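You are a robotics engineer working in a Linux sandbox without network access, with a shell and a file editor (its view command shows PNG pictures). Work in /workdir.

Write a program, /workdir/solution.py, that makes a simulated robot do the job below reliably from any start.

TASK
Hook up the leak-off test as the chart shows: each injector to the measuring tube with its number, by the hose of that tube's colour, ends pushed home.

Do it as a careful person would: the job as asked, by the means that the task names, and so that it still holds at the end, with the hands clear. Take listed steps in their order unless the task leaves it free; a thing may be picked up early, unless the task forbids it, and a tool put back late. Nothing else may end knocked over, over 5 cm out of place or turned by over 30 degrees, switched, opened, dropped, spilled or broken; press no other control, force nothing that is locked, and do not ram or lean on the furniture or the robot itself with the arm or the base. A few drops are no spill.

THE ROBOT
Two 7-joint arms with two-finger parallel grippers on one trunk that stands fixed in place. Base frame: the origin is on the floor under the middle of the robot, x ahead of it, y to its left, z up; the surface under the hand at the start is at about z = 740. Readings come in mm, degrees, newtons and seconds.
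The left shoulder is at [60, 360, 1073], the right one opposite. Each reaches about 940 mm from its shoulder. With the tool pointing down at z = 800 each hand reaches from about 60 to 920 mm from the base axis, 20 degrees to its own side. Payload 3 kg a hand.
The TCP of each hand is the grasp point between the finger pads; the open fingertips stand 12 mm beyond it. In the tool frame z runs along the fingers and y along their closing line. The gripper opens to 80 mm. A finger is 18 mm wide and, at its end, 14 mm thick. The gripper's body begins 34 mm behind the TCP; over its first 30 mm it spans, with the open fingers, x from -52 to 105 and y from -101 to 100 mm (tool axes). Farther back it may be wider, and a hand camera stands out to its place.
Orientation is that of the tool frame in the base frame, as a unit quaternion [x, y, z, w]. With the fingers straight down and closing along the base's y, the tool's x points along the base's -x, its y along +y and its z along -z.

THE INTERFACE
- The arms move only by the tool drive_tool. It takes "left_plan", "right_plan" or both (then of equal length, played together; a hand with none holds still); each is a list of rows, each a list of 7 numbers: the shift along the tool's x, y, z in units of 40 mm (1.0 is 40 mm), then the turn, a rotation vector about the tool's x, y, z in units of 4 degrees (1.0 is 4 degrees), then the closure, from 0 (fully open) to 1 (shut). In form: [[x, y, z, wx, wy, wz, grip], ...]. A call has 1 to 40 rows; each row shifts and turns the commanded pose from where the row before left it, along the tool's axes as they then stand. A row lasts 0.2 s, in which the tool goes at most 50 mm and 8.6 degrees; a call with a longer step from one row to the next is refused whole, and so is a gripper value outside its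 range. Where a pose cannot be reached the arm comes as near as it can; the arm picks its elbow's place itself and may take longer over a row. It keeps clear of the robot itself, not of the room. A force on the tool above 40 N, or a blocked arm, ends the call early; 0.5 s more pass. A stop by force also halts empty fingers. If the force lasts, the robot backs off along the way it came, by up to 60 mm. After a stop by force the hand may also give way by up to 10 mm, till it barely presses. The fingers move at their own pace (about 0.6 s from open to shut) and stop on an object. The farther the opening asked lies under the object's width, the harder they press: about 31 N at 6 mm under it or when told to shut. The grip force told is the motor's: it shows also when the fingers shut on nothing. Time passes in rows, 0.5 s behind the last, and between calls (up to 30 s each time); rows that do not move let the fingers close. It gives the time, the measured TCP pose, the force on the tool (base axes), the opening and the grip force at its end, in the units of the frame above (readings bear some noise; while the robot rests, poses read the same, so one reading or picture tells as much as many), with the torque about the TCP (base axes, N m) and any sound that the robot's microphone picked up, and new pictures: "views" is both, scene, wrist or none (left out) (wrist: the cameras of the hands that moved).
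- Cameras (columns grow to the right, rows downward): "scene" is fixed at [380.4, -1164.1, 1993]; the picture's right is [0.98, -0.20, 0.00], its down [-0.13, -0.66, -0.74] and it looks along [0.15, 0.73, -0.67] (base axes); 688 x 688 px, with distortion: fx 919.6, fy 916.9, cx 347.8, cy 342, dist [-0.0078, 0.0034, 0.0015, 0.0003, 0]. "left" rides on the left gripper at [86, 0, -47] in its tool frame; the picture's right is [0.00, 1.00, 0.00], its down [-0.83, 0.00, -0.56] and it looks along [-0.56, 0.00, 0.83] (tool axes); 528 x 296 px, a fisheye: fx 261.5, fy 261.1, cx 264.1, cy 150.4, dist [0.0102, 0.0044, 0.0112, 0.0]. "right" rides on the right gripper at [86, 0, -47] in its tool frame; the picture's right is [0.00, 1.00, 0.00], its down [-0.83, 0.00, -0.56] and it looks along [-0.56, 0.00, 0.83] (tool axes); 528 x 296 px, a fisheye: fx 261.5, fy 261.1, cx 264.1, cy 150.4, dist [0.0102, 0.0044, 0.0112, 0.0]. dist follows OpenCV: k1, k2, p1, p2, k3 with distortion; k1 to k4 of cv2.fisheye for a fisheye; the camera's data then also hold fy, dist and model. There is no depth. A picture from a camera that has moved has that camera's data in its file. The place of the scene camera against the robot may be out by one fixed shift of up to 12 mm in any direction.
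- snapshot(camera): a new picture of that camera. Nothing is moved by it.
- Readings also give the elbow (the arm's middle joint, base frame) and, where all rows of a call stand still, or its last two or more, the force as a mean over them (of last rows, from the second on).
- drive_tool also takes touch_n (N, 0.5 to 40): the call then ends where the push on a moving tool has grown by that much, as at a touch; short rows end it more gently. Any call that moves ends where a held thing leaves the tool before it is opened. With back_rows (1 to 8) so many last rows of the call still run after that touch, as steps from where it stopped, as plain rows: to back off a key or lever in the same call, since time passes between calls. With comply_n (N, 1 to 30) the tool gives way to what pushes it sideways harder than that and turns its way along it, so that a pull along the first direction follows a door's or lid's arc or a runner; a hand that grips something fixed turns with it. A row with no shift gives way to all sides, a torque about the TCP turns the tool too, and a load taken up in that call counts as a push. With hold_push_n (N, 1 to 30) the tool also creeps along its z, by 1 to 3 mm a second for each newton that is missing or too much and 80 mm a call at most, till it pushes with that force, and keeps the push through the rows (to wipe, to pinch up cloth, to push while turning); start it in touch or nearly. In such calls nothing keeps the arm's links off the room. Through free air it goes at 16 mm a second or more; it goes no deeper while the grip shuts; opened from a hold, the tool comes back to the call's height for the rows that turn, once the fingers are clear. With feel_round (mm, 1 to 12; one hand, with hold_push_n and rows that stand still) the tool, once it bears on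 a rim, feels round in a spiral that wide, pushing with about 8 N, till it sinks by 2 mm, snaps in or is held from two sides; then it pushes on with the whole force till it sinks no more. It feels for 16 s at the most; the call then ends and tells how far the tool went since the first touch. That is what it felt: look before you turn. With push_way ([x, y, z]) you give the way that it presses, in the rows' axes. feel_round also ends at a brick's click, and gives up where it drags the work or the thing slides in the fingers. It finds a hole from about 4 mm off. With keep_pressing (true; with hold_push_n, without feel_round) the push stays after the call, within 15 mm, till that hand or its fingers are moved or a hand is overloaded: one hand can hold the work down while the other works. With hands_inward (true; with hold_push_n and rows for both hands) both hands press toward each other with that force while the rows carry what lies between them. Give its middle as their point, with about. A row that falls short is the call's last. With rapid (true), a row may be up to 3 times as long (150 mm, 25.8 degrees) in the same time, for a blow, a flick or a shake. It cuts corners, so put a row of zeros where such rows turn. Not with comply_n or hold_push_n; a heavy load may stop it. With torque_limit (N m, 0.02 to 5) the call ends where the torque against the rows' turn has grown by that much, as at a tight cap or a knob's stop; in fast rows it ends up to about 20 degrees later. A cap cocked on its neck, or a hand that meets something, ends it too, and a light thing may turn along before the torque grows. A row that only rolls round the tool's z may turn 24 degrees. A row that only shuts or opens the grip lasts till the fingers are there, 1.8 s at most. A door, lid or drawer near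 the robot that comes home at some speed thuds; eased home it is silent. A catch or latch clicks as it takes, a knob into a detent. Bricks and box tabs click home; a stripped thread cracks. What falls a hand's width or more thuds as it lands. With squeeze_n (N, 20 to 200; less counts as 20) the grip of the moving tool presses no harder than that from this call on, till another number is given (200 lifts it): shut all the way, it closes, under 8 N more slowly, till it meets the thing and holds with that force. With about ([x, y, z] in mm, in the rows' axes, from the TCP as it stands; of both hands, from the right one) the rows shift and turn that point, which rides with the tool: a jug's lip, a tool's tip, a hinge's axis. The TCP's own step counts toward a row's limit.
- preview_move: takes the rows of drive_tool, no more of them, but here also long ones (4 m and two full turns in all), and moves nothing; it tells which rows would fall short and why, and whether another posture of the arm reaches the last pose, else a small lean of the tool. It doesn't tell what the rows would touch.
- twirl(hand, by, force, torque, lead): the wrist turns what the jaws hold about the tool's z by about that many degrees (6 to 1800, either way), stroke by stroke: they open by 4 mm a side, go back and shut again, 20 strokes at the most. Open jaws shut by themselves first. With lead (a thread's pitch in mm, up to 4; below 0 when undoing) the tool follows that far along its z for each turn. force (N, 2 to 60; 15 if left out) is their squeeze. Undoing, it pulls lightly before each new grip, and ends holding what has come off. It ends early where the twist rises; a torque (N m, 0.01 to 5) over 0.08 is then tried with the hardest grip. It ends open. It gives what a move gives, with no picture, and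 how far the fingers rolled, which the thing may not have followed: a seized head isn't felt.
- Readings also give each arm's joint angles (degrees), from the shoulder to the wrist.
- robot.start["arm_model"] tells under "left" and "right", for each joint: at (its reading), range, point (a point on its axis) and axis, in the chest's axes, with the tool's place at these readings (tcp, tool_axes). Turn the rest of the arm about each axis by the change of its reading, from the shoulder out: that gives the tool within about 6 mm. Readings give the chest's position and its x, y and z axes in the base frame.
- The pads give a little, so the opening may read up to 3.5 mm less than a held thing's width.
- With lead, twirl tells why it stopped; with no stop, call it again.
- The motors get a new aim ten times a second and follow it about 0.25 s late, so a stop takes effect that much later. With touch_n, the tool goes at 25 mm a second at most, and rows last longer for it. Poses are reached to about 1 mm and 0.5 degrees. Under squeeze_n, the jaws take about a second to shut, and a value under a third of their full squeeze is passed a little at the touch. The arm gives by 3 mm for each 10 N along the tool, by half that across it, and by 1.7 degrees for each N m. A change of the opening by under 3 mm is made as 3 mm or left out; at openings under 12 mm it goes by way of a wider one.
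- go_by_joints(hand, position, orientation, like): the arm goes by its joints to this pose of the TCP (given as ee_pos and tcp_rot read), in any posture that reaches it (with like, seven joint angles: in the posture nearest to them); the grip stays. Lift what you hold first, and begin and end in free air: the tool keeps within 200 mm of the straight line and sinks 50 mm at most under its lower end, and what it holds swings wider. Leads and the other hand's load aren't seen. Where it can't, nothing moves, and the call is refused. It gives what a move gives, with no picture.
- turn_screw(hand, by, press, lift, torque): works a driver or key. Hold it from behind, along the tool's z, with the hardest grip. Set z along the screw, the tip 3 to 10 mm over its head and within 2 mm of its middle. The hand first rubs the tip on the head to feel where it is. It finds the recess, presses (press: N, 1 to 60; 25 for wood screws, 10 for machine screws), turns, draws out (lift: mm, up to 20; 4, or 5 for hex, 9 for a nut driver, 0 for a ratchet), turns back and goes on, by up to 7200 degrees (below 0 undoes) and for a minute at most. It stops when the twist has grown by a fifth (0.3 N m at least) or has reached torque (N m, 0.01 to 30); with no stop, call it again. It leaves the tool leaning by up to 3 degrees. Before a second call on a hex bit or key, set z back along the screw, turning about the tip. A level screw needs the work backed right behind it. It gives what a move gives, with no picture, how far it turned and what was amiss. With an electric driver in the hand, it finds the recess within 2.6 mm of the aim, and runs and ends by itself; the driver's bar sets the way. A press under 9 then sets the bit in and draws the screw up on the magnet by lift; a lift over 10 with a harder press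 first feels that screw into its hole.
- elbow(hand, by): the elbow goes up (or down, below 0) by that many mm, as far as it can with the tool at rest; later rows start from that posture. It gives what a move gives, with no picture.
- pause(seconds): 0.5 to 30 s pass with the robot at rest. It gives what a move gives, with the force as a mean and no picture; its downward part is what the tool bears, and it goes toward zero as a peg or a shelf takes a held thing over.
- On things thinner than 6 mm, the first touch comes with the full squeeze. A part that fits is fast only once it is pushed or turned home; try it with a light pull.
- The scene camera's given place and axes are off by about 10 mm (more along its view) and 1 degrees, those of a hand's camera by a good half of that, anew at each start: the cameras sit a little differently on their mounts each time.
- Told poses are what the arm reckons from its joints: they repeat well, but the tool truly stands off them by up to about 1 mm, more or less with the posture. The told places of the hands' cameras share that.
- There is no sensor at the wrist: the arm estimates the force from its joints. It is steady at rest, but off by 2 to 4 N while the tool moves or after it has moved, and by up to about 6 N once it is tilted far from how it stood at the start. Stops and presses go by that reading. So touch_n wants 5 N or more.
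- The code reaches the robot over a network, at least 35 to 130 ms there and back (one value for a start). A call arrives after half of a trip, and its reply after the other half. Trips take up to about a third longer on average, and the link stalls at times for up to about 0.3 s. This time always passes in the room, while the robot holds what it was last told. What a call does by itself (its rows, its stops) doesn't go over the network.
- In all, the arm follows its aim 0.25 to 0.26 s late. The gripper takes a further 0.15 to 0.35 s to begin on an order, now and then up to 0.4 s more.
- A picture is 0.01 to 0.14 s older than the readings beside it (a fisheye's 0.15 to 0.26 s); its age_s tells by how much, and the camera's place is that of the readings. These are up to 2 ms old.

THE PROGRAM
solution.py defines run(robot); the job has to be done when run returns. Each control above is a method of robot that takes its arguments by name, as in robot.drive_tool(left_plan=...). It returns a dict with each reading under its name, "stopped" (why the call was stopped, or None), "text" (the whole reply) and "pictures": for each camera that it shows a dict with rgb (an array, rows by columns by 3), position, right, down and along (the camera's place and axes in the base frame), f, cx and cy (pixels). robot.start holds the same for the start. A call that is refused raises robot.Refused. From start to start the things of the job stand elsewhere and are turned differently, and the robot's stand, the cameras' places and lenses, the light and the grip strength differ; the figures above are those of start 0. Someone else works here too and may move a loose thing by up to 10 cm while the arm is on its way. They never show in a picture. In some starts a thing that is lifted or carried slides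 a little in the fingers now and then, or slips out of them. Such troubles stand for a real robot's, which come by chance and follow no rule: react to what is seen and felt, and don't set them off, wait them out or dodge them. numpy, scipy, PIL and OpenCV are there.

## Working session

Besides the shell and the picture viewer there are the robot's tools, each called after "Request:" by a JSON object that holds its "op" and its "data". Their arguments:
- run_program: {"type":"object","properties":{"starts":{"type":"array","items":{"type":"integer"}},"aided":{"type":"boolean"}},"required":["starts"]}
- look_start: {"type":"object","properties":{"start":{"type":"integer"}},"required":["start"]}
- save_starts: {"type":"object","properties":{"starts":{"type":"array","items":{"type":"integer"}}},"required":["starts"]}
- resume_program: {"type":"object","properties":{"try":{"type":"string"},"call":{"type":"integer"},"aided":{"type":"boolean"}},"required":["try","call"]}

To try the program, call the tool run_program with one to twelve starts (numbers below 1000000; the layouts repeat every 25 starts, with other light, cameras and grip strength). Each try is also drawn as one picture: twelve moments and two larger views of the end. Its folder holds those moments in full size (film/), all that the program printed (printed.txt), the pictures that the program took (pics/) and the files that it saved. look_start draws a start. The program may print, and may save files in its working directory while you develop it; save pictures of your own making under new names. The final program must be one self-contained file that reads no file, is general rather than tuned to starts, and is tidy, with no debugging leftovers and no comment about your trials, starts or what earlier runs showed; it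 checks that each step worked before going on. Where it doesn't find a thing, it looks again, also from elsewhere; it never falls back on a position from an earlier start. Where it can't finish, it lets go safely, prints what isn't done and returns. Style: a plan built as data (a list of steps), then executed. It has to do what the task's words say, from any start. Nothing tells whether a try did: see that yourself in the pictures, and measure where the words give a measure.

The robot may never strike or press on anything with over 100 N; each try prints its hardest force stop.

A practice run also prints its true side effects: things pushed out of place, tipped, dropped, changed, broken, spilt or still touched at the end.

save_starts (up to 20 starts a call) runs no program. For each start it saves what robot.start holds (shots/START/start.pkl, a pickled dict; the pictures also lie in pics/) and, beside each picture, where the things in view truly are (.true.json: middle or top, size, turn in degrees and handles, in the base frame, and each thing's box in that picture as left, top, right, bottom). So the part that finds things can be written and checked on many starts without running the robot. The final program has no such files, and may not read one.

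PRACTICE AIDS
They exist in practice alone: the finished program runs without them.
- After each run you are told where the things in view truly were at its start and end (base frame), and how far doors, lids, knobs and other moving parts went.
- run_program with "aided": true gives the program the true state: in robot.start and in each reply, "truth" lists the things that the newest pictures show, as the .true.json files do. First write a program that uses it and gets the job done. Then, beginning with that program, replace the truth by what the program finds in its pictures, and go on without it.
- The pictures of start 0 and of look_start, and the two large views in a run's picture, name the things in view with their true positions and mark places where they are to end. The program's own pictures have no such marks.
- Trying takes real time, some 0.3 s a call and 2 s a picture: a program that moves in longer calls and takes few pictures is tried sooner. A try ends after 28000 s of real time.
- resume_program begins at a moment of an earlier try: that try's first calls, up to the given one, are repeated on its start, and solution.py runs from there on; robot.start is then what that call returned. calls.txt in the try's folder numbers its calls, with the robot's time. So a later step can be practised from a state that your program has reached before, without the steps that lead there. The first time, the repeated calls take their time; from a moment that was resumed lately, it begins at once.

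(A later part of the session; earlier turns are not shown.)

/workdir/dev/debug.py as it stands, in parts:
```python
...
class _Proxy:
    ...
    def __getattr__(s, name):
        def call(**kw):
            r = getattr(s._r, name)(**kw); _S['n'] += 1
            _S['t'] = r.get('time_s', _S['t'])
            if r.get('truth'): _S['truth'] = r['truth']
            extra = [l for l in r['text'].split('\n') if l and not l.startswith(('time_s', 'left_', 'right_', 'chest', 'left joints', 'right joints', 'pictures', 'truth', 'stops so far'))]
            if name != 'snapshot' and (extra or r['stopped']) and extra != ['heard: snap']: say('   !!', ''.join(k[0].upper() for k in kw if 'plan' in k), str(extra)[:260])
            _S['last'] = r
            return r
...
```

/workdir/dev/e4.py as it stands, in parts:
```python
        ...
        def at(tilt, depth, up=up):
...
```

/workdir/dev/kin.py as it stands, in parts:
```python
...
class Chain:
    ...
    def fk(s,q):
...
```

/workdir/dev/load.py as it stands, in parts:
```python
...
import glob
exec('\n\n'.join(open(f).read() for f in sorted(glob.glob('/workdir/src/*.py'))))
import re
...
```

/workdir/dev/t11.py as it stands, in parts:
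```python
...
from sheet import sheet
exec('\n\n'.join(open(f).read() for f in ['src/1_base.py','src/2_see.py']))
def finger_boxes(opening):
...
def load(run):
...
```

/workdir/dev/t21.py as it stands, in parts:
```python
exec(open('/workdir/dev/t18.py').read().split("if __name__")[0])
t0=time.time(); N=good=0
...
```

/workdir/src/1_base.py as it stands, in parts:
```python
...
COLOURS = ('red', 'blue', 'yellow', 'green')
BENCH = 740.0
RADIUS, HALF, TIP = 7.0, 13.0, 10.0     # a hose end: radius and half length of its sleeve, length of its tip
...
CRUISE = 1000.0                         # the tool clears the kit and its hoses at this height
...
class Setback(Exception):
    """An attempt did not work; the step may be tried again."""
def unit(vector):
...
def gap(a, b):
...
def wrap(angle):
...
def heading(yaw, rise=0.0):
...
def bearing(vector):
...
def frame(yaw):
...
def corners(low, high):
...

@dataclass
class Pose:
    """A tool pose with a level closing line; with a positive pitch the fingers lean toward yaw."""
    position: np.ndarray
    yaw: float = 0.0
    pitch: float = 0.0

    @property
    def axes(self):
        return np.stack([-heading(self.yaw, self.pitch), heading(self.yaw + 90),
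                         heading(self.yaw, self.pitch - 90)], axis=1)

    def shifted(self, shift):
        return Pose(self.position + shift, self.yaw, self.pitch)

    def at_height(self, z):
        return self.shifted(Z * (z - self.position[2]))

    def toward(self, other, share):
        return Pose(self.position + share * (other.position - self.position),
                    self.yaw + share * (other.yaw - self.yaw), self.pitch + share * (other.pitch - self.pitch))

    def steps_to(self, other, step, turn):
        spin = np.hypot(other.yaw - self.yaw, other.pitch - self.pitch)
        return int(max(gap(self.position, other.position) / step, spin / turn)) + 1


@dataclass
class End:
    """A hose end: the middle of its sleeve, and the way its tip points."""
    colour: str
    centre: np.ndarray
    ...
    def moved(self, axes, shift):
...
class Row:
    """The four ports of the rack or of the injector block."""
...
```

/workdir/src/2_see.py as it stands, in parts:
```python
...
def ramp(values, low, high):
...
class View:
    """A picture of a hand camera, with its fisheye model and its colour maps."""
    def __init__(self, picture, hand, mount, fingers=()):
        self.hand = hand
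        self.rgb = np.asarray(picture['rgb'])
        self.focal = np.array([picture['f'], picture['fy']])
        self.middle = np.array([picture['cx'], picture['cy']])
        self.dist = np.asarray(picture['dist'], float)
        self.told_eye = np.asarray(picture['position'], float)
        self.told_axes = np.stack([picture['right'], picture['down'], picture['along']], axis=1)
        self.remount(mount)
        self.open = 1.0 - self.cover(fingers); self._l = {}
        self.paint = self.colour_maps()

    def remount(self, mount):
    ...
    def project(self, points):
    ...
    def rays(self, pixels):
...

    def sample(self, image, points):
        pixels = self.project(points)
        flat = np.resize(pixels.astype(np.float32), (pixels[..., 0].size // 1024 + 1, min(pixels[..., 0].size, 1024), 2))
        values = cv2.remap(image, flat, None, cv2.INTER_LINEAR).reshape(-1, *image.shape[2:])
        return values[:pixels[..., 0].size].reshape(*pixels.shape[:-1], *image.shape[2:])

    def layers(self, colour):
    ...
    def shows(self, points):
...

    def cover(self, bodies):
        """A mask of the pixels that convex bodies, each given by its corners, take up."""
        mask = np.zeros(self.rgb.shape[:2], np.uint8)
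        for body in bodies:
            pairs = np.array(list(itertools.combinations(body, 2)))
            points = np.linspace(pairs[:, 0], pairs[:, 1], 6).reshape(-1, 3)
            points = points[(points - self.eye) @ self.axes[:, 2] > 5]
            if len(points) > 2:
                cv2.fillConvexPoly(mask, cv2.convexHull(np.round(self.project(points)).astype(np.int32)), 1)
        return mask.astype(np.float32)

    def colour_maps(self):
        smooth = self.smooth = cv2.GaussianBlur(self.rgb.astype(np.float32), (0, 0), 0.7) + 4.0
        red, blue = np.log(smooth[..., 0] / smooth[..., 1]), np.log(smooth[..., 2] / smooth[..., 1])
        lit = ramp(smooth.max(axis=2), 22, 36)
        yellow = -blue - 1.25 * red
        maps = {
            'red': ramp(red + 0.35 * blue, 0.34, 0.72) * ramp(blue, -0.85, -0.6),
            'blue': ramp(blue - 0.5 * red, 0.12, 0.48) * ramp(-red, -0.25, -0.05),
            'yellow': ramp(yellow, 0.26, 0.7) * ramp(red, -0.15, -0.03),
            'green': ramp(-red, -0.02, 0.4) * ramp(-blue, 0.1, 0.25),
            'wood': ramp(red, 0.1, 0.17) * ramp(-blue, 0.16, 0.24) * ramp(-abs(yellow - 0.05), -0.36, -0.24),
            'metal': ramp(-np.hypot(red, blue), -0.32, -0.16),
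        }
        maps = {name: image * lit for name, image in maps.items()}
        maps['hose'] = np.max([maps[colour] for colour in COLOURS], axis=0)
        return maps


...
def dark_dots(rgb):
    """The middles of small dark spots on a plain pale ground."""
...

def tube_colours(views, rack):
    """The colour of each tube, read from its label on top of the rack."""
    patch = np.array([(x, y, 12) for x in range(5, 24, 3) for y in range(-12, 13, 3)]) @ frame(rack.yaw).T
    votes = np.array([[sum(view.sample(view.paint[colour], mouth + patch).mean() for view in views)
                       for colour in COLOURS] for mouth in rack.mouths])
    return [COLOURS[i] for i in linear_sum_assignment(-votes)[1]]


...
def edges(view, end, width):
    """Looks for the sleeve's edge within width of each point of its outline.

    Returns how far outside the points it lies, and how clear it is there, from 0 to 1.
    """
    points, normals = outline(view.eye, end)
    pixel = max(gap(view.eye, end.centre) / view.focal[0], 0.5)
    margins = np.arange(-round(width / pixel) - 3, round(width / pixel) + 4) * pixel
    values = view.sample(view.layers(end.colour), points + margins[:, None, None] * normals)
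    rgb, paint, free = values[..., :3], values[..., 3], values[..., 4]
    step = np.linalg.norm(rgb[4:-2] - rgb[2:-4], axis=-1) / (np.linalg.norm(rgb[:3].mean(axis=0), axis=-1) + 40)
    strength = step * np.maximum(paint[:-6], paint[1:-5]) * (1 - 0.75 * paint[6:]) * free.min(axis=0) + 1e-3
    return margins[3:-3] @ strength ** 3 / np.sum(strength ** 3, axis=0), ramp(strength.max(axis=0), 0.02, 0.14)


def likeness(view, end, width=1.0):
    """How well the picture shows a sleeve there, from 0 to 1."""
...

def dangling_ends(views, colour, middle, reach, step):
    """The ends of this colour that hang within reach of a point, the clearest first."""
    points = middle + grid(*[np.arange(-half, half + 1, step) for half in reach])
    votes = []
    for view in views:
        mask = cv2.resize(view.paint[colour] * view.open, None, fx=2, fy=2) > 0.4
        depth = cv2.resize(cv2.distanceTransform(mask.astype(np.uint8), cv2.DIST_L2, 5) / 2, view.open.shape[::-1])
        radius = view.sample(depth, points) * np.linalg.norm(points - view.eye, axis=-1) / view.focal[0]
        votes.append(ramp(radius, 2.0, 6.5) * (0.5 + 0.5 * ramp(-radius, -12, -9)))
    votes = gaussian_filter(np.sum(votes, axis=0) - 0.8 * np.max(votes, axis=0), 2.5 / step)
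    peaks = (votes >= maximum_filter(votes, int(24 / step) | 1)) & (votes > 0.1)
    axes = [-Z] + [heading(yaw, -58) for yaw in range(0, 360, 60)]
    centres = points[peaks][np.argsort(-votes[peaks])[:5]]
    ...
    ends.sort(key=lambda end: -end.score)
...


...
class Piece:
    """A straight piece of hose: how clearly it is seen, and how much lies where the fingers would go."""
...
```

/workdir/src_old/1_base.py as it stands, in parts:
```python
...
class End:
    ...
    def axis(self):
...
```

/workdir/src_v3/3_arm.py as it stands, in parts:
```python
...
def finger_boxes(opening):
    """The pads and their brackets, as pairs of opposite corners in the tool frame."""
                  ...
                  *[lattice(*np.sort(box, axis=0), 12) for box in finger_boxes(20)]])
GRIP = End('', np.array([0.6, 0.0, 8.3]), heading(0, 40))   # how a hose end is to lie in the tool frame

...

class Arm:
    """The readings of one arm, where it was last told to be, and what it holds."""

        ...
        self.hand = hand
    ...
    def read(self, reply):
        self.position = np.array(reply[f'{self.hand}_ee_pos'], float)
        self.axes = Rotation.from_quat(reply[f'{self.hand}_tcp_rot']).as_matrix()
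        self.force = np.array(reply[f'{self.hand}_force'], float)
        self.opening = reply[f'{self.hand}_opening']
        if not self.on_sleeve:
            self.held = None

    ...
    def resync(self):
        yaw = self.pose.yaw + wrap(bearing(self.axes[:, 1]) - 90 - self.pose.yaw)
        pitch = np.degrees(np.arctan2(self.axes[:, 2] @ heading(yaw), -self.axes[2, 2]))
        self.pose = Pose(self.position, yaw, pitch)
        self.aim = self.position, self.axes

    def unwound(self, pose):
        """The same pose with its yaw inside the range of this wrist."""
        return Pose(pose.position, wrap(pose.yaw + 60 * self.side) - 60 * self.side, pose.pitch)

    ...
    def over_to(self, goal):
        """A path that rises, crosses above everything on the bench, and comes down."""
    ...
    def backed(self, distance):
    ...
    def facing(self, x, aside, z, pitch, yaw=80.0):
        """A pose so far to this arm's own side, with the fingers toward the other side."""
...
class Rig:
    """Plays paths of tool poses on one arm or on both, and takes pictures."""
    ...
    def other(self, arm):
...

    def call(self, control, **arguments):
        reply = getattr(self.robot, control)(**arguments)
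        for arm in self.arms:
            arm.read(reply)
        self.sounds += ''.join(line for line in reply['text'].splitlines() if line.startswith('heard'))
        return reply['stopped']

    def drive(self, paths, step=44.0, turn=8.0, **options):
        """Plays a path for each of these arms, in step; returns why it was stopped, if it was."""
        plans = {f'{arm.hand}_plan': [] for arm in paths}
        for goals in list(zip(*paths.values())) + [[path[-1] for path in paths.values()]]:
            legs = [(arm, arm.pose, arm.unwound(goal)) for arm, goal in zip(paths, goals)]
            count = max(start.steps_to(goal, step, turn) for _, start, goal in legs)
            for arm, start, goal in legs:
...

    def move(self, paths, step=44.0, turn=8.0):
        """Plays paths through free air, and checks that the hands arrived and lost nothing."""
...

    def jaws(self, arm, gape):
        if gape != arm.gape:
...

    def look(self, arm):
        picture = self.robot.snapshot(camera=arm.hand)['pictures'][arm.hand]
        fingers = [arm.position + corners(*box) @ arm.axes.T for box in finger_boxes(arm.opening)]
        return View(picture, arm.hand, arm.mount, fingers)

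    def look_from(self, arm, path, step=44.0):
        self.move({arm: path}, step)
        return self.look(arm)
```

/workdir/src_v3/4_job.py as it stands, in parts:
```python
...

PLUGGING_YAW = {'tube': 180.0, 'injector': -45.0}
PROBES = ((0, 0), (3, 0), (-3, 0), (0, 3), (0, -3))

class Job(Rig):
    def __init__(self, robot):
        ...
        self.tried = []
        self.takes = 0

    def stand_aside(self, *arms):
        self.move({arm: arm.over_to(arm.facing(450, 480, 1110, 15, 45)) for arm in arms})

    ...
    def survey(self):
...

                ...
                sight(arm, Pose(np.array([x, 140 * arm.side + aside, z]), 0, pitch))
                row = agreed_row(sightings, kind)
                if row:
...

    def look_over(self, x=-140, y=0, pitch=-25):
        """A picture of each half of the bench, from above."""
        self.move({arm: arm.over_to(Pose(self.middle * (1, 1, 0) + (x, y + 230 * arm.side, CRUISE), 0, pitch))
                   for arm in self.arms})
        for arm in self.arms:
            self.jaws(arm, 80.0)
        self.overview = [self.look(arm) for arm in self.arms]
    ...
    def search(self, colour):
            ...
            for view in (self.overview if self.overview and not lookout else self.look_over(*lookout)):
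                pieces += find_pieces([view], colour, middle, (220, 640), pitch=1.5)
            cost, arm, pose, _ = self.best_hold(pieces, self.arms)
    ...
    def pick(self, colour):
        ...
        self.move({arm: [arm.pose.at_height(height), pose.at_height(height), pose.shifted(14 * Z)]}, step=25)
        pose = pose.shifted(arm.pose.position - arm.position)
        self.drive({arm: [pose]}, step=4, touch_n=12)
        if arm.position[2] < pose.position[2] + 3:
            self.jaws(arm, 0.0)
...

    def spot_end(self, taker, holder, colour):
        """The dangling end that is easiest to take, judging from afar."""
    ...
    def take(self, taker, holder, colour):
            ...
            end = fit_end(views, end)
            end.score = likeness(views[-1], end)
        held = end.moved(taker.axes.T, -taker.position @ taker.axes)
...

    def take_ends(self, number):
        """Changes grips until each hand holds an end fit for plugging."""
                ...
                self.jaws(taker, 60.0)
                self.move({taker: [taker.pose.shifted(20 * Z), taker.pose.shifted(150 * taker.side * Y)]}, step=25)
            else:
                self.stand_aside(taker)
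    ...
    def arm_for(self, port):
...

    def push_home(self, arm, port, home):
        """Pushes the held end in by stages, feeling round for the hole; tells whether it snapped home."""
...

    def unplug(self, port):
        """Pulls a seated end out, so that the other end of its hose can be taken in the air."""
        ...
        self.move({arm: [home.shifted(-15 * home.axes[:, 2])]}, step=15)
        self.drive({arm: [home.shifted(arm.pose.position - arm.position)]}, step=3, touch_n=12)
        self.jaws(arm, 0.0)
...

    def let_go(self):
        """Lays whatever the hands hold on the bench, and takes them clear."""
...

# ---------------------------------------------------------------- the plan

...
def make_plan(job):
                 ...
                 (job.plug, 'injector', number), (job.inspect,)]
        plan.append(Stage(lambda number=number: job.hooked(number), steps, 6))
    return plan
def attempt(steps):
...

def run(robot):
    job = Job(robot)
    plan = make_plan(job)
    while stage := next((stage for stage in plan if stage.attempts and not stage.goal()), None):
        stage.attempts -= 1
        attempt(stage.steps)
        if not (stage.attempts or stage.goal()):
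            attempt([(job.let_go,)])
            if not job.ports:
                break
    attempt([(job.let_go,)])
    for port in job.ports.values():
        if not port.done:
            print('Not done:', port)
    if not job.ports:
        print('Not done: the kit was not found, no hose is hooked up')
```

```bash
cd /workdir
python3 - <<'E'
import re
s=open('src/1_base.py').read()
a=s.index('@dataclass\nclass Pose'); b=s.index('@dataclass\nclass End')
s=s[:a]+'''@dataclass
class Pose:
    """A tool pose. With a positive pitch the fingers lean toward yaw; roll tips the hand about that heading."""
    position: np.ndarray
    yaw: float = 0.0
    pitch: float = 0.0
    roll: float = 0.0

    @property
    def angles(self):
        return np.array([self.yaw, self.pitch, self.roll])

    @property
    def axes(self):
        return Rotation.from_euler('ZXY', [self.yaw, self.roll, 180 - self.pitch], degrees=True).as_matrix()

    def shifted(self, shift):
        return replace(self, position=self.position + shift)

    def at_height(self, z):
        return self.shifted(Z * (z - self.position[2]))

    def toward(self, other, share):
        return Pose(self.position + share * (other.position - self.position),
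                    *(self.angles + share * (other.angles - self.angles)))

    def steps_to(self, other, step, turn):
        return int(max(gap(self.position, other.position) / step, gap(self.angles, other.angles) / turn)) + 1


'''+s[b:]
open('src/1_base.py','w').write(s)

s=open('src/2_see.py').read()
s=s.replace("self.open = 1.0 - self.cover(fingers); self._l = {}\n","self.open = 1.0 - self.cover(fingers)\n        self.smooth = cv2.GaussianBlur(self.rgb.astype(np.float32), (0, 0), 0.7) + 4.0\n")
a=s.index('    def sample('); b=s.index('    def cover(')
s=s[:a]+'''    def sample(self, image, points):
        pixels = self.project(points).astype(np.float32).reshape(-1, points.shape[-2], 2)
        return cv2.remap(image, pixels, None, cv2.INTER_LINEAR).reshape(points.shape[:-1] + image.shape[2:])

'''+s[b:]
s=s.replace('''        smooth = self.smooth = cv2.GaussianBlur(self.rgb.astype(np.float32), (0, 0), 0.7) + 4.0
        red, blue = np.log(smooth[..., 0] / smooth[..., 1]), np.log(smooth[..., 2] / smooth[..., 1])
        lit = ramp(smooth.max(axis=2), 22, 36)
''','''        red, blue = (np.log(self.smooth[..., channel] / self.smooth[..., 1]) for channel in (0, 2))
        lit = ramp(self.smooth.max(axis=2), 22, 36)
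''')
s=s.replace("            'metal': ramp(-np.hypot(red, blue), -0.32, -0.16),\n","")
s=s.replace('''    values = view.sample(view.layers(end.colour), points + margins[:, None, None] * normals)
    rgb, paint, free = values[..., :3], values[..., 3], values[..., 4]
''','''    rgb, paint, free = (view.sample(image, points + margins[:, None, None] * normals)
                        for image in (view.smooth, view.paint[end.colour], view.open))
''')
s=s.replace('''def dangling_ends(''','''def held_offset(view, end):
    """How far off a sleeve between the fingers shows: along its axis by its front face, sideways by its flanks."""
    side = unit(np.cross(end.axis, view.eye - end.centre))
    shift = np.zeros(3)
    for width in (8, 4, 2):
        offsets, clarity = np.reshape(edges(view, replace(end, centre=end.centre + shift), width), (2, 4, -1))
        left, right, _, front = (offsets * clarity).sum(axis=1) / (clarity.sum(axis=1) + 0.01)
        shift = shift + front * end.axis + (right - left) / 2 * side
    return shift


def dangling_ends(''')
s=s.replace('''def tube_colours(''','''def hole_offset(view, port):
    """How far off its known place the port's hole shows, or None if it is not seen."""
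    offsets = view.eye + view.rays(dark_dots(view.rgb)) * gap(view.eye, port.mouth) - port.mouth
    return min((offset for offset in offsets if np.linalg.norm(offset) < 5.5), key=np.linalg.norm, default=None)


def tube_colours(''')
open('src/2_see.py','w').write(s)

s=open('src/3_arm.py').read()
a=s.index("GRIP = End"); b=s.index("class Arm:")
s=s[:a]+'''GRIP = End('', np.array([1.7, 0.0, 9.3]), heading(0, 40))   # how a hose end is to lie in the tool frame


def pose_for(end, yaw, held=GRIP, roll=0.0):
    """The tool pose at this yaw and roll in which an end that is held so comes to be where this one is."""
    ahead, _, up = end.axis @ Pose(end.centre, yaw, 180, roll).axes
    pose = Pose(end.centre, yaw, np.degrees(np.arctan2(ahead, -up) + np.arctan2(held.axis[0], held.axis[2])), roll)
    return pose.shifted(-pose.axes @ held.centre)


def taking_pose(end, yaw):
    """The tool pose at this yaw that grips a dangling end squarely."""
    _, left, up = end.axis @ frame(yaw)
    return pose_for(end, yaw, roll=np.degrees(np.arctan2(left, -up)))


'''+s[b:]
s=s.replace('''        self.opening = reply[f'{self.hand}_opening']
''','''        self.opening = reply[f'{self.hand}_opening']
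        self.swivel = reply[f'{self.hand}_joint angles'][2]
''')
s=s.replace('''        yaw = self.pose.yaw + wrap(bearing(self.axes[:, 1]) - 90 - self.pose.yaw)
        pitch = np.degrees(np.arctan2(self.axes[:, 2] @ heading(yaw), -self.axes[2, 2]))
        self.pose = Pose(self.position, yaw, pitch)
''','''        yaw, roll, turn = Rotation.from_matrix(self.axes).as_euler('ZXY', degrees=True)
        self.pose = Pose(self.position, self.pose.yaw + wrap(yaw - self.pose.yaw), wrap(180 - turn), roll)
''')
s=s.replace('''    def unwound(self, pose):''','''    @property
    def lag(self):
        """How far the hand stands off its aim; added to a pose nearby, it makes up for that."""
        return self.pose.position - self.position

    def unwound(self, pose):''')
s=s.replace("return Pose(pose.position, wrap(pose.yaw + 60 * self.side) - 60 * self.side, pose.pitch)","return replace(pose, yaw=wrap(pose.yaw + 60 * self.side) - 60 * self.side)")
a=s.index("    def call(self"); b=s.index("    def drive(self")
s=s[:a]+'''    def call(self, control, **arguments):
        try:
            reply = getattr(self.robot, control)(**arguments)
        except self.robot.Refused as refusal:
            for arm in self.arms:
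                arm.resync()
            raise Setback(f'{control} was refused: {refusal}')
        for arm in self.arms:
            arm.read(reply)
        self.sounds += ''.join(line for line in reply['text'].splitlines() if line.startswith('heard'))
        return reply['stopped']

'''+s[b:]
a=s.index("    def move(self"); b=s.index("    def jaws(self")
s=s[:a]+'''    def move(self, paths, step=44.0, turn=8.0, tolerance=4.5):
        """Plays paths through free air, and checks that the hands arrived and lost nothing."""
        loaded = [arm for arm in self.arms if arm.loaded]
        goals = {arm: path[-1:] for arm, path in paths.items()}
        for arm, (goal,) in goals.items():
            if arm.position[2] > CRUISE - 30 and gap(arm.position, goal.position) > 150:
                self.raise_elbow(arm)
        for plan in (paths, goals):
            stopped = self.drive(plan, step, turn)
            if not all(arm.loaded for arm in loaded):
                raise Setback('the hose slipped out of the fingers')
            if stopped:
                raise Setback(f'the move was stopped: {stopped}')
            misses = [np.linalg.norm(arm.lag) for arm in paths]
            for arm, miss in zip(paths, misses):
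                if miss > 4.5:
                    arm.resync()
            if max(misses) < tolerance:
                return
        raise Setback('a hand did not get where it was sent')

    def raise_elbow(self, arm):
        """The elbow sinks sideways over many moves, until joints come to their ends; this sets it up again."""
        if abs(arm.swivel) > 30:
            self.call('elbow', hand=arm.hand, by=400)
            arm.resync()

'''+s[b:]
a=s.index("    def look(self")
s=s[:a]+'''    def look(self, arm):
        picture = self.robot.snapshot(camera=arm.hand)['pictures'][arm.hand]
        fingers = [arm.position + corners(*box) @ arm.axes.T for box in finger_boxes(arm.opening)]
        return View(picture, arm.hand, arm.mount, fingers if arm.gape else ())

    def look_from(self, arm, path, step=44.0):
        self.move({arm: path}, step, tolerance=80)
        return self.look(arm)
'''
open('src/3_arm.py','w').write(s)
E
grep -n "shows(\|\.shows\|'metal'" src/*.py
```

```text
(no output)
```

```bash
cd /workdir && python3 - <<'E'
s=open('src/4_job.py').read()
s=s.replace("PROBES = ((0, 0), (3, 0), (-3, 0), (0, 3), (0, -3))","PROBES = ((0, 0), (2, 0), (-2, 0), (4, 0), (-4, 0), (0, 2), (0, -2), (6, 0), (-6, 0))")
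s=s.replace("        self.takes = 0\n\n    def stand_aside","\n    def stand_aside")
s=s.replace("arm.facing(450, 480, 1110, 15, 45)) for arm in arms})","arm.facing(560, 600, 1060, 15, 45)) for arm in arms}, tolerance=80)")
s=s.replace('''                   for arm in self.arms})
        for arm in self.arms:
            self.jaws(arm, 80.0)''','''                   for arm in self.arms}, tolerance=80)
        for arm in self.arms:
            self.jaws(arm, 80.0)''')
s=s.replace("pose = pose.shifted(arm.pose.position - arm.position)\n        self.drive({arm: [pose]}, step=4, touch_n=12)\n        if arm.position[2] < pose.position[2] + 3:","self.drive({arm: [pose.shifted(arm.lag)]}, step=4, touch_n=12)\n        if arm.position[2] < pose.position[2] + 3:")
s=s.replace("home.shifted(arm.pose.position - arm.position)]}, step=3","home.shifted(arm.lag)]}, step=3")
a=s.index("    def spot_end("); b=s.index("    def take_ends(")
s=s[:a]+'''    def watch(self, taker, colour, poses, count, *space):
        """Looks from pose after pose, until that many pictures in a row agree on ends that hang still."""
        views = []
        for pose in poses:
            views = views[1 - count:] + [self.look_from(taker, [pose], step=36)]
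            if len(views) == count:
                ends = [end for end in dangling_ends(views, colour, *space) if end.score > 0.8]
                if ends:
                    return ends
        raise Setback(f'no dangling end of the {colour} hose is seen')

    def spot_end(self, taker, holder, colour):
        """The dangling end nearest to the taker, found from afar and then measured from close by."""
        places = [holder.position * (1, 1, 0) + (ahead, 370 * taker.side, z) for ahead, z in
                  ((-90, 1110), (10, 1150), (110, 1100), (0, 1060), (-80, 1080), (20, 1180), (120, 1060))]
        poses = [Pose(place, bearing(holder.position - place), 48) for place in places]
        ends = self.watch(taker, colour, poses, 3, holder.position - 355 * Z, (160, 170, 165), 6)
        rough = max(ends, key=lambda end: taker.side * end.centre[1]).centre
        yaws = -taker.side * np.array([110, 80, 50, 20, 45, 75, 105, 65, 25])
        poses = [Pose(rough - 70 * heading(yaw) + 35 * Z, yaw, 35) for yaw in yaws]
        self.move({taker: [poses[0].shifted(90 * taker.side * Y)]}, tolerance=80)
        return min(self.watch(taker, colour, poses, 4, rough, (45, 45, 60), 3), key=lambda end: gap(end.centre, rough))

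    def gauge(self, arm, view):
        """Measures how far along the held end lies in the fingers; returns how far to the side it shows."""
        end = arm.held.moved(arm.axes, arm.position)
        offset = held_offset(view, end)
        arm.held = replace(arm.held, centre=arm.held.centre + offset @ end.axis * arm.held.axis)
        if not -4 < (arm.held.centre - GRIP.centre) @ GRIP.axis < 6:
            arm.held = None
        return offset @ arm.axes[:, 1]

    def take(self, taker, holder, colour):
        """Grips a dangling end by its sleeve, with the hand leaning back from the hose above it."""
        self.jaws(taker, 80.0)
        end = self.spot_end(taker, holder, colour)
        pose = min((taking_pose(end, -taker.side * yaw) for yaw in range(10, 121, 5)), key=lambda pose: (
            abs(abs(pose.yaw) - 55) / 4 + abs(pose.roll) / 2 + 3 * max(45 - pose.pitch, 0) + max(pose.pitch - 75, 0)))
        self.jaws(taker, 42.0)
        self.move({taker: [pose.shifted(-back * heading(pose.yaw)) for back in (75, 35)]}, step=24, turn=6)
        self.move({taker: [pose.shifted(taker.lag)]}, step=12)
        held = end.moved(taker.axes.T, -taker.position @ taker.axes)
        self.jaws(taker, 0.0)
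        if taker.on_sleeve:
            taker.held = replace(held, centre=held.centre * (1, 0, 1), axis=unit(held.axis * (1, 0, 1)))
            self.gauge(taker, self.look(taker))
        if not taker.held:
            self.jaws(taker, 42.0)
            self.move({taker: [pose.shifted(-110 * heading(pose.yaw))]}, step=20)
            raise Setback(f'the dangling {colour} end was missed')

'''+s[b:]
s=s.replace('''                self.move({taker: [taker.pose.shifted(20 * Z), taker.pose.shifted(150 * taker.side * Y)]}, step=25)
''','''                self.move({taker: [beside.shifted(20 * Z), beside.shifted(230 * taker.side * Y)]}, step=25)
''')
a=s.index("    def push_home("); b=s.index("    def unplug(")
s=s[:a]+'''    def push(self, arm, port, spot):
        """Pushes the held end in at this spot by stages, and rocks it if it binds. Tells whether it got in."""
        held, yaw = arm.held, arm.pose.yaw
        up = np.cross(heading(yaw + 90), port.inward)

        def pose(depth, tilt=0.0):
            axis = heading(tilt)[:2] @ (port.inward, up)
            return pose_for(End(port.colour, spot + depth * port.inward - (HALF + TIP) * axis, axis), yaw, held)

        self.move({arm: [pose(-4)]}, step=10)
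        lag, unloaded, self.sounds = arm.lag, arm.force, ''
        for depth in range(6, 30, 2):
            self.drive({arm: [pose(depth).shifted(lag)]}, step=2.5)
            short, force = (pose(TIP).position - arm.position) @ port.inward, (unloaded - arm.force) @ port.inward
            self.note(short, force)
            if force > 15 and short > TIP - 2.8:
                self.move({arm: [pose(-4)]}, step=6)
                return False
            if 'snap' in self.sounds or force > 24 or not arm.held:
                break
        for tilt in (6, -6, 11, -11):
            if 'snap' not in self.sounds and arm.held:
                self.drive({arm: [pose(depth, tilt).shifted(lag)]}, step=2, turn=2)
                self.note('rock', tilt, (pose(TIP, tilt).position - arm.position) @ port.inward, (unloaded - arm.force) @ port.inward)
        return True

    def note(self, *a):
        pass

    def insert(self, arm, port):
        """Aims the held end by a picture of it and its hole, and feels for the hole. Tells whether it snapped home."""
        view, aside = self.look(arm), arm.axes[:, 1]
        shown, hole, spot = self.gauge(arm, view), hole_offset(view, port), port.mouth
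        if hole is not None:
            spot = spot + hole @ port.inward * port.inward + (hole @ aside - shown) * aside
        self.note('aim', arm.held, spot - port.mouth, hole is not None)
        for probe in PROBES:
            if not arm.held:
                break
            if self.push(arm, port, spot + np.dot(probe, (np.cross(aside, port.inward), aside))):
                return 'snap' in self.sounds
        return False

    def plug(self, kind, number):
        port = self.ports[kind, number]
        arm = self.arm_for(port)
        if not arm.held:
            raise Setback(f'the end for {kind} {number} is not held')
        before = pose_for(port.seat, port.yaw + PLUGGING_YAW[kind], arm.held).shifted(-45 * port.inward)
        waiting = self.left.facing(self.middle[0] - 130, self.ports['tube', number].mouth[1] + 300, 1030, 30, 60)
        if kind == 'tube':
            above = Pose(before.position * (1, 1, 0) + (-90, 0, 1060), 130)
            self.move({self.left: [waiting.shifted(80 * Z - 60 * Y), waiting], arm: [above, before.at_height(980)]}, step=24, turn=6)
        else:
            self.move({arm: [before.shifted(40 * Z - 50 * X)]}, step=20, turn=5)
        self.move({arm: [before]}, step=16, turn=5)
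        if not self.insert(arm, port):
            arm.held = None
            self.move({arm: [before]}, step=6, turn=3)
            self.move({arm: [before.at_height(980) if kind == 'tube' else waiting]}, step=16, turn=5)
            raise Setback(f'the end did not snap into {kind} {number}')
        port.done = True
        self.drive({arm: [replace(arm.pose, position=arm.position + port.inward)]}, step=4)
        self.jaws(arm, 23.0)
        view = self.look_from(arm, [arm.backed(50)], step=15)
        self.note('seated', likeness(view, port.seat, 2.5))
        self.move({arm: [arm.backed(60)]}, step=25)
        self.stand_aside(arm)

'''+s[b:]
a=s.index("    def let_go("); b=s.index("# ---------------------------------------------------------------- the plan")
s=s[:a]+'''    def let_go(self, arm):
        """Lays whatever the hand holds on the bench, and takes the hand clear."""
        try:
            if arm.loaded:
                self.move({arm: arm.over_to(arm.facing(self.middle[0] - 170, 200, BENCH + 80, 0))}, step=20, turn=5)
        finally:
            self.jaws(arm, 60.0)
        self.stand_aside(arm)


'''+s[b:]
a=s.index("def run(robot):")
s=s[:a]+'''def run(robot):
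    job = Job(robot)
    plan = make_plan(job)
    while stage := next((stage for stage in plan if stage.attempts and not stage.goal()), None):
        stage.attempts -= 1
        attempt(stage.steps)
        if not (stage.attempts or stage.goal()):
            for arm in sorted(job.arms, key=lambda arm: arm.loaded):
                attempt([(job.let_go, arm)])
            if not job.ports:
                break
    for arm in job.arms:
        attempt([(job.let_go, arm)])
    for port in job.ports.values():
        if not port.done:
            print('Not done:', port)
    if not job.ports:
        print('Not done: the kit was not found, no hose is hooked up')
'''
s=s.replace("steps, 6))","steps, 8))")
open('src/4_job.py','w').write(s)
E
cat > dev/fake.py <<'E'
# kinematic fake robot: min-norm IK, no physics; perception is replaced
import sys,pickle,json,glob; sys.path.insert(0,'/workdir/dev')
from kin import Chain
exec('\n\n'.join(open(f).read() for f in sorted(glob.glob('/workdir/src/*.py'))))
class Fake:
    class Refused(Exception): pass
    def __init__(s,n):
        s.start=pickle.load(open(f'/workdir/shots/{n}/start.pkl','rb')); s.t=0; s.log=[]; s.elb=0; s.where=''; s.bad=[]
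        s.ch={h:Chain(s.start,h) for h in('left','right')}; s.q={h:c.at.copy() for h,c in s.ch.items()}
        s.cmd={h:s.ch[h].fk(s.q[h])[:2] for h in s.q}; s.op={h:80.0 for h in s.q}; s.margin=np.full(7,99.); s.maxsw=0
    def J(s,h):
        x,Q,A,P=s.ch[h].fk(s.q[h]); return x,Q,np.vstack([np.cross(A,x-P).T/300,A.T])
    def go(s,h,p,R):
        c=s.ch[h]
        for k in range(25):
            x,Q,J=s.J(h); e=np.concatenate([(p-x)/300,Rotation.from_matrix(R@Q.T).as_rotvec()])
            if np.linalg.norm(e)<3e-4: break
            d=J.T@np.linalg.solve(J@J.T+1e-4*np.eye(6),e); d*=min(1,0.06/abs(d).max())
            s.q[h]=np.clip(s.q[h]+d,c.lim[:,0],c.lim[:,1])
        m=np.degrees(np.minimum(s.q[h]-c.lim[:,0],c.lim[:,1]-s.q[h])); s.margin=np.minimum(s.margin,m); s.maxsw=max(s.maxsw,abs(np.degrees(s.q[h][2])))
        if np.linalg.norm(e)>5e-3 or m.min()<0.5:
            if not s.bad or s.bad[-1][:2]!=(s.where,h[0]): s.bad.append((s.where,h[0],p.astype(int).tolist(),np.degrees(s.q[h]).astype(int).tolist(),int(np.linalg.norm(e)*300)))
            s.cmd[h]=c.fk(s.q[h])[:2] if np.linalg.norm(e)>5e-3 else s.cmd[h]
    def reply(s):
        r=dict(text='heard: snap' if s.where.startswith('push') else '',stopped=None,time_s=s.t)
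        for h in s.q:
            p,R=s.ch[h].fk(s.q[h])[:2]
            r.update({h+'_ee_pos':p,h+'_tcp_rot':Rotation.from_matrix(R).as_quat(),h+'_force':np.zeros(3),h+'_opening':s.op[h],h+'_joint angles':np.degrees(s.q[h])})
        return r
    def drive_tool(s,left_plan=None,right_plan=None,**k):
        for h,plan in(('left',left_plan),('right',right_plan)):
            for row in plan or []:
                assert np.linalg.norm(row[:3])*40<=50 and np.linalg.norm(row[3:6])*4<=8.6,(s.where,row)
                p,R=s.cmd[h]; s.cmd[h]=p+R@np.array(row[:3])*40,R@Rotation.from_rotvec(np.array(row[3:6])*4,degrees=True).as_matrix()
                s.go(h,*s.cmd[h]); o=80*(1-row[6])
                if o>0: s.op[h]=o
                elif s.op[h]>15: s.op[h]=3.5 if s.cmd[h][0][2]<800 else 12.8
        s.t+=0.2*len(left_plan or right_plan)+0.6; return s.reply()
    def elbow(s,hand,by):
        s.elb+=1; s.t+=2; last=None
        for k in range(300):
            x,Q,J=s.J(hand); n=np.linalg.svd(J)[2][-1]; c=s.ch[hand]
            z=[c.fk(s.q[hand]+w*0.02*n)[3][3,2] for w in(-1,0,1)]
            if np.argmax(z)==1: break
            q=s.q[hand]+(np.argmax(z)-1)*0.02*n
            if (q<c.lim[:,0]).any() or (q>c.lim[:,1]).any(): break
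            s.q[hand]=q; s.go(hand,*s.cmd[hand])
        return s.reply()
    def pause(s,seconds): s.t+=seconds; return s.reply()
def trial(n,seed):
    rng=np.random.default_rng(seed); F=Fake(n); G=globals()
    T=json.load(open(glob.glob(f'/workdir/shots/{n}/pics/*scene*.true.json')[0])); T=T.get('things',T) if isinstance(T,dict) else T
    hoses={t['name'].split()[0]:np.array(t['corners'],float) for t in T if t['name'].endswith(' hose')}
    m=np.vstack(list(hoses.values())).mean(0); x=744. if m[0]<610 else 794.; y=float(np.clip(m[1],-100,100))-131
    rows=[Row('tube',np.array([x,y,875.])),Row('injector',np.array([x+6,y+275,865.]))]
    class V: rgb=None
    def look(self,arm): F.t+=0.2; job[0]=self; v=V(); v.arm=arm; return v
    job=[None]; Rig.look=look
    G['dark_dots']=lambda rgb:[]; G['agreed_row']=lambda s,kind:(rows[kind!='tube'] if len(s)>(1 if kind=='tube' else 9) else None)
    G['adjust']=lambda s,r:(rows,dict(left=np.zeros(6),right=np.zeros(6)),dict(a=99)); G['tube_colours']=lambda v,r:COLOURS[::-1][:2]+('blue','red')
    def pieces(views,colour,middle,reach,pitch=1):
        H=hoses[colour]; out=[]
        for a,b in zip(H[:-1],H[1:]):
            c=(a+b)/2
            if (abs(c-middle)[:2]<reach).all() and c[2]>735 and abs(middle[2]-742.5)<1: out.append(Piece(c*(1,1,0)+742.5*Z,bearing(b-a)%180,0.9,0.05*rng.random()))
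        return out
    G['find_pieces']=pieces
    def ends(views,colour,middle,reach,step):
        a=views[-1].arm; o=job[0].other(a)
        c=middle if step<5 else o.position*(1,1,0)+(rng.normal()*20,a.side*rng.uniform(-20,85),rng.uniform(940,975) if o.held else rng.uniform(950,1220))
        return [End(colour,c,heading(rng.uniform(0,360),-90+(rng.uniform(0,14) if rng.random()<0.8 else rng.uniform(25,48))),1.0)]
    G['dangling_ends']=ends; G['held_offset']=lambda v,e:np.zeros(3); G['hole_offset']=lambda v,p:None; G['likeness']=lambda *a:1.0
    for name in('survey','look_over','examine','pick','spot_end','take','take_ends','plug','push','stand_aside','let_go'):
        f=ORIG.setdefault(name,getattr(Job,name))
        def g(self,*a,f=f,name=name,**k):
            w=F.where; F.where=name+(str(a) if name=='plug' else '')
            try: return f(self,*a,**k)
            finally: F.where=w
        setattr(Job,name,g)
    run(F); print(n,'t',round(F.t),'elbows',F.elb,'max j3',round(F.maxsw),'margins',F.margin.round().astype(int).tolist(),*['\n     '+str(b) for b in F.bad[:6]])
ORIG={}
for n in eval(sys.argv[1]): trial(n,n)
E
time python3 dev/fake.py "range(0,25,3)"
```

```text
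Setback: a hand did not get where it was sent
Setback: a hand did not get where it was sent
Setback: a hand did not get where it was sent
Setback: a hand did not get where it was sent
Setback: a hand did not get where it was sent
Setback: a hand did not get where it was sent
Setback: a hand did not get where it was sent
Setback: a hand did not get where it was sent
Setback: a hand did not get where it was sent
Setback: a hand did not get where it was sent
Setback: a hand did not get where it was sent
Setback: a hand did not get where it was sent
Setback: a hand did not get where it was sent
Setback: a hand did not get where it was sent
Setback: a hand did not get where it was sent
Setback: a hand did not get where it was sent
Setback: a hand did not get where it was sent
Setback: a hand did not get where it was sent
Not done: blue hose to tube 2
Not done: green hose to tube 4
Not done: blue hose to injector 2
Not done: green hose to injector 4
0 t 706 elbows 26 max j3 164 margins [0, 0, 0, 0, 0, 0, 0] 
     ('stand_aside', 'r', [606, -195, 1000], [-151, -23, 163, 95, 11, 86, 9], 0) 
     ('take', 'l', [570, 1, 964], [89, 34, -55, 138, -3, -33, -6], 3) 
     ('stand_aside', 'l', [588, 212, 1021], [159, 0, -153, 143, -56, -9, 4], 10) 
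     ('take', 'l', [539, 581, 1046], [137, 8, -164, 137, 18, 34, -80], 0) 
     ('spot_end', 'l', [535, 550, 1053], [139, 11, -164, 139, 26, 37, -88], 0) 
     ('take', 'l', [507, 25, 977], [164, -5, -132, 138, -68, 10, 75], 0)
Setback: a hand did not get where it was sent
Setback: a hand did not get where it was sent
Setback: a hand did not get where it was sent
Setback: a hand did not get where it was sent
Setback: a hand did not get where it was sent
Setback: a hand did not get where it was sent
Setback: a hand did not get where it was sent
Setback: a hand did not get where it was sent
Setback: a hand did not get where it was sent
Setback: a hand did not get where it was sentTraceback (most recent call last):
  File "/workdir/dev/fake.py", line 82, in <module>
    for n in eval(sys.argv[1]): trial(n,n)
                                ~~~~~^^^^^
  File "/workdir/dev/fake.py", line 80, in trial
    run(F); print(n,'t',round(F.t),'elbows',F.elb,'max j3',round(F.maxsw),'margins',F.margin.round().astype(int).tolist(),*['\n     '+str(b) for b in F.bad[:6]])
    ~~~^^^
  File "<string>", line 1016, in run
  File "<string>", line 1006, in attempt
  File "<string>", line 793, in lift
  File "/workdir/dev/fake.py", line 77, in g
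    try: return f(self,*a,**k)
                ~^^^^^^^^^^^^^
  File "<string>", line 770, in pick
  File "<string>", line 741, in search
  File "/workdir/dev/fake.py", line 77, in g
    try: return f(self,*a,**k)
                ~^^^^^^^^^^^^^
  File "<string>", line 709, in look_over
  File "<string>", line 597, in move
  File "<string>", line 582, in drive
  File "<string>", line 563, in call
  File "/workdir/dev/fake.py", line 33, in drive_tool
    assert np.linalg.norm(row[:3])*40<=50 and np.linalg.norm(row[3:6])*4<=8.6,(s.where,row)
           ^^^^^^^^^^^^^^^^^^^^^^^^^^^^^^^^^^^^^^^^^^^^^^^^^^^^^^^^^^^^^^^^^^
AssertionError: ('look_over', [-0.12451075767263156, -0.39561727968276056, -0.576444862957682, 0.756134947726353, 2.041818705318288, -1.1050695052564015, 0.25])

real	0m8.840s
user	0m8.737s
sys	0m0.075s
```

```bash
cd /workdir && python3 - <<'E'
s=open('src/1_base.py').read()
s=s.replace("gap(self.angles, other.angles) / turn","abs(self.angles - other.angles).sum() / turn")
open('src/1_base.py','w').write(s)
s=open('dev/fake.py').read()
s=s.replace("        s.t+=0.2*len(left_plan or right_plan)+0.6; return s.reply()","""            if plan and len(plan)>3 and len(sys.argv)>2 and h[0] in sys.argv[2]:
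                p,R=s.cmd[h]; y,r,t=Rotation.from_matrix(R).as_euler('ZXY',degrees=True); print(s.where[:11],h[0],*np.array([*p,y,wrap(180-t),r]).round().astype(int),'|',*np.degrees(s.q[h]).round().astype(int))
        s.t+=0.2*len(left_plan or right_plan)+0.6; return s.reply()""")
s=s.replace("            s.q[hand]=q; s.go(hand,*s.cmd[hand])\n","            s.q[hand]=q; s.go(hand,*s.cmd[hand])\n        if len(sys.argv)>2 and hand[0] in sys.argv[2]: print('  elbow',*np.degrees(s.q[hand]).round().astype(int))\n")
open('dev/fake.py','w').write(s)
E
python3 dev/fake.py "[0]" r | head -70
```

```text
survey r 650 -90 990 0 10 0 | 14 18 12 110 -11 44 33
survey r 650 -190 990 0 10 0 | 7 12 10 118 -8 40 22
survey r 669 -162 960 35 15 0 | 2 18 16 117 0 31 -18
survey r 674 -102 935 0 30 0 | 27 22 -6 118 -38 14 57
survey r 669 -42 960 -35 15 0 | 30 28 0 99 -18 49 76
survey r 674 -102 1000 0 -15 0 | 14 34 10 79 0 82 23
survey r 594 -102 950 0 5 0 | 17 14 10 120 -7 41 31
survey r 654 8 965 20 18 0 | 21 25 12 106 -16 33 23
stand_aside r 560 -600 1060 45 15 0 | -18 0 -11 122 18 55 -84
look_over r 607 -195 1000 0 -25 0 | 5 23 11 96 3 86 15
examine r 509 -147 853 81 -15 0 | 10 18 18 131 -25 44 -34
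examine r 440 -136 853 81 -15 0 | 12 11 21 141 -23 41 -30
examine r 468 -181 843 81 -15 0 | 8 13 17 141 -26 39 -34
pick r 472 -156 767 81 0 0 | 9 25 14 142 -23 15 -38
pick r 472 -157 753 81 0 0 | 10 27 12 141 -24 13 -37
pick r 597 -156 1410 80 28 0 | -5 4 17 70 25 95 -63
take_ends r 597 -70 1410 80 28 0 | 2 9 22 63 20 92 -53
take_ends r 597 -70 1350 80 28 0 | 1 3 21 80 23 82 -59
take_ends r 597 -300 1350 80 28 0 | -12 -3 8 86 28 94 -82
spot_end r 507 -300 1110 76 48 0 | -11 -20 3 141 55 67 -112
spot_end r 607 -300 1150 92 48 0 | -11 1 2 112 48 82 -114
spot_end r 707 -300 1100 107 48 0 | -10 29 3 80 41 94 -119
spot_end r 614 -97 990 110 35 0 | 8 18 10 109 37 60 -114
spot_end r 614 -7 990 110 35 0 | 14 23 13 103 37 57 -106
spot_end r 578 -10 990 80 35 0 | 18 12 13 122 49 31 -89
spot_end r 545 5 990 50 35 0 | 30 8 11 133 42 6 -50
spot_end r 525 35 990 20 35 0 | 98 15 -58 134 -11 5 35
take r 567 25 963 55 45 0 | -9 26 38 129 -47 -11 15
take r 588 54 963 55 45 0 | -5 30 36 122 -46 -8 14
plug('tube' r 679 -39 980 -180 -40 0 | -29 44 68 110 -95 49 -91
plug('tube' r 679 -39 881 -180 -40 0 | -23 52 59 108 -108 47 -83
push r 710 -39 881 -180 -40 0 | -21 56 58 102 -107 47 -87
push r 720 -40 881 -180 -40 0 | -20 57 57 100 -106 47 -88
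plug('tube' r 688 -39 919 -180 -40 0 | -24 50 62 107 -103 48 -87
plug('tube' r 650 -39 965 -180 -40 0 | -30 42 68 115 -97 48 -87
stand_aside r 560 -600 1060 45 15 0 | -114 42 95 121 -33 61 -49
  elbow -124 0 95 122 17 55 -84
look_over r 607 -195 1000 0 -25 0 | -128 -30 135 95 23 90 0
  elbow -152 -24 164 95 11 87 9
stand_aside r 560 -600 1060 45 15 0 | -164 0 135 122 18 55 -84
stand_aside r 560 -600 1060 45 15 0 | -164 0 135 122 18 55 -84
  elbow -134 0 105 122 17 55 -84
spot_end r 507 -300 1110 76 48 0 | -125 40 124 145 18 47 -86
spot_end r 607 -300 1150 92 48 0 | -91 29 95 114 20 68 -96
spot_end r 707 -300 1100 107 48 0 | -52 48 67 82 4 83 -98
  elbow -9 29 2 79 42 94 -119
spot_end r 632 -121 1069 110 35 0 | 7 15 7 102 35 71 -110
spot_end r 632 -31 1069 110 35 0 | 12 20 10 97 35 67 -103
spot_end r 596 -34 1069 80 35 0 | 16 6 11 118 42 41 -82
spot_end r 563 -19 1069 50 35 0 | 22 0 13 131 30 17 -41
spot_end r 542 11 1069 20 35 0 | 21 0 15 131 -32 18 44
take r 585 1 1041 55 51 4 | 11 8 27 123 88 14 -99
take r 605 29 1041 55 51 4 | 13 14 27 118 82 11 -94
take_ends r 597 -70 1410 80 28 0 | 8 9 15 63 21 92 -54
Setback: a hand did not get where it was sent
Setback: a hand did not get where it was sent
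Setback: a hand did not get where it was sent
Setback: a hand did not get where it was sent
Setback: a hand did not get where it was sent
Setback: a hand did not get where it was sent
Setback: a hand did not get where it was sent
Setback: a hand did not get where it was sent
Setback: a hand did not get where it was sent
let_go r 577 -200 820 80 0 0 | 7 24 10 129 -9 28 -57
stand_aside r 560 -600 1060 45 15 0 | -18 0 -11 122 18 55 -84
look_over r 607 -195 1000 0 -25 0 | 5 23 11 96 3 86 16
look_over r 607 -195 1000 0 -25 0 | 5 23 11 96 3 86 16
Setback: a hand did not get where it was sent
look_over r 607 -195 1000 0 -25 0 | 5 23 11 96 3 86 16
look_over r 607 -195 1000 0 -25 0 | 5 23 11 96 3 86 16
```

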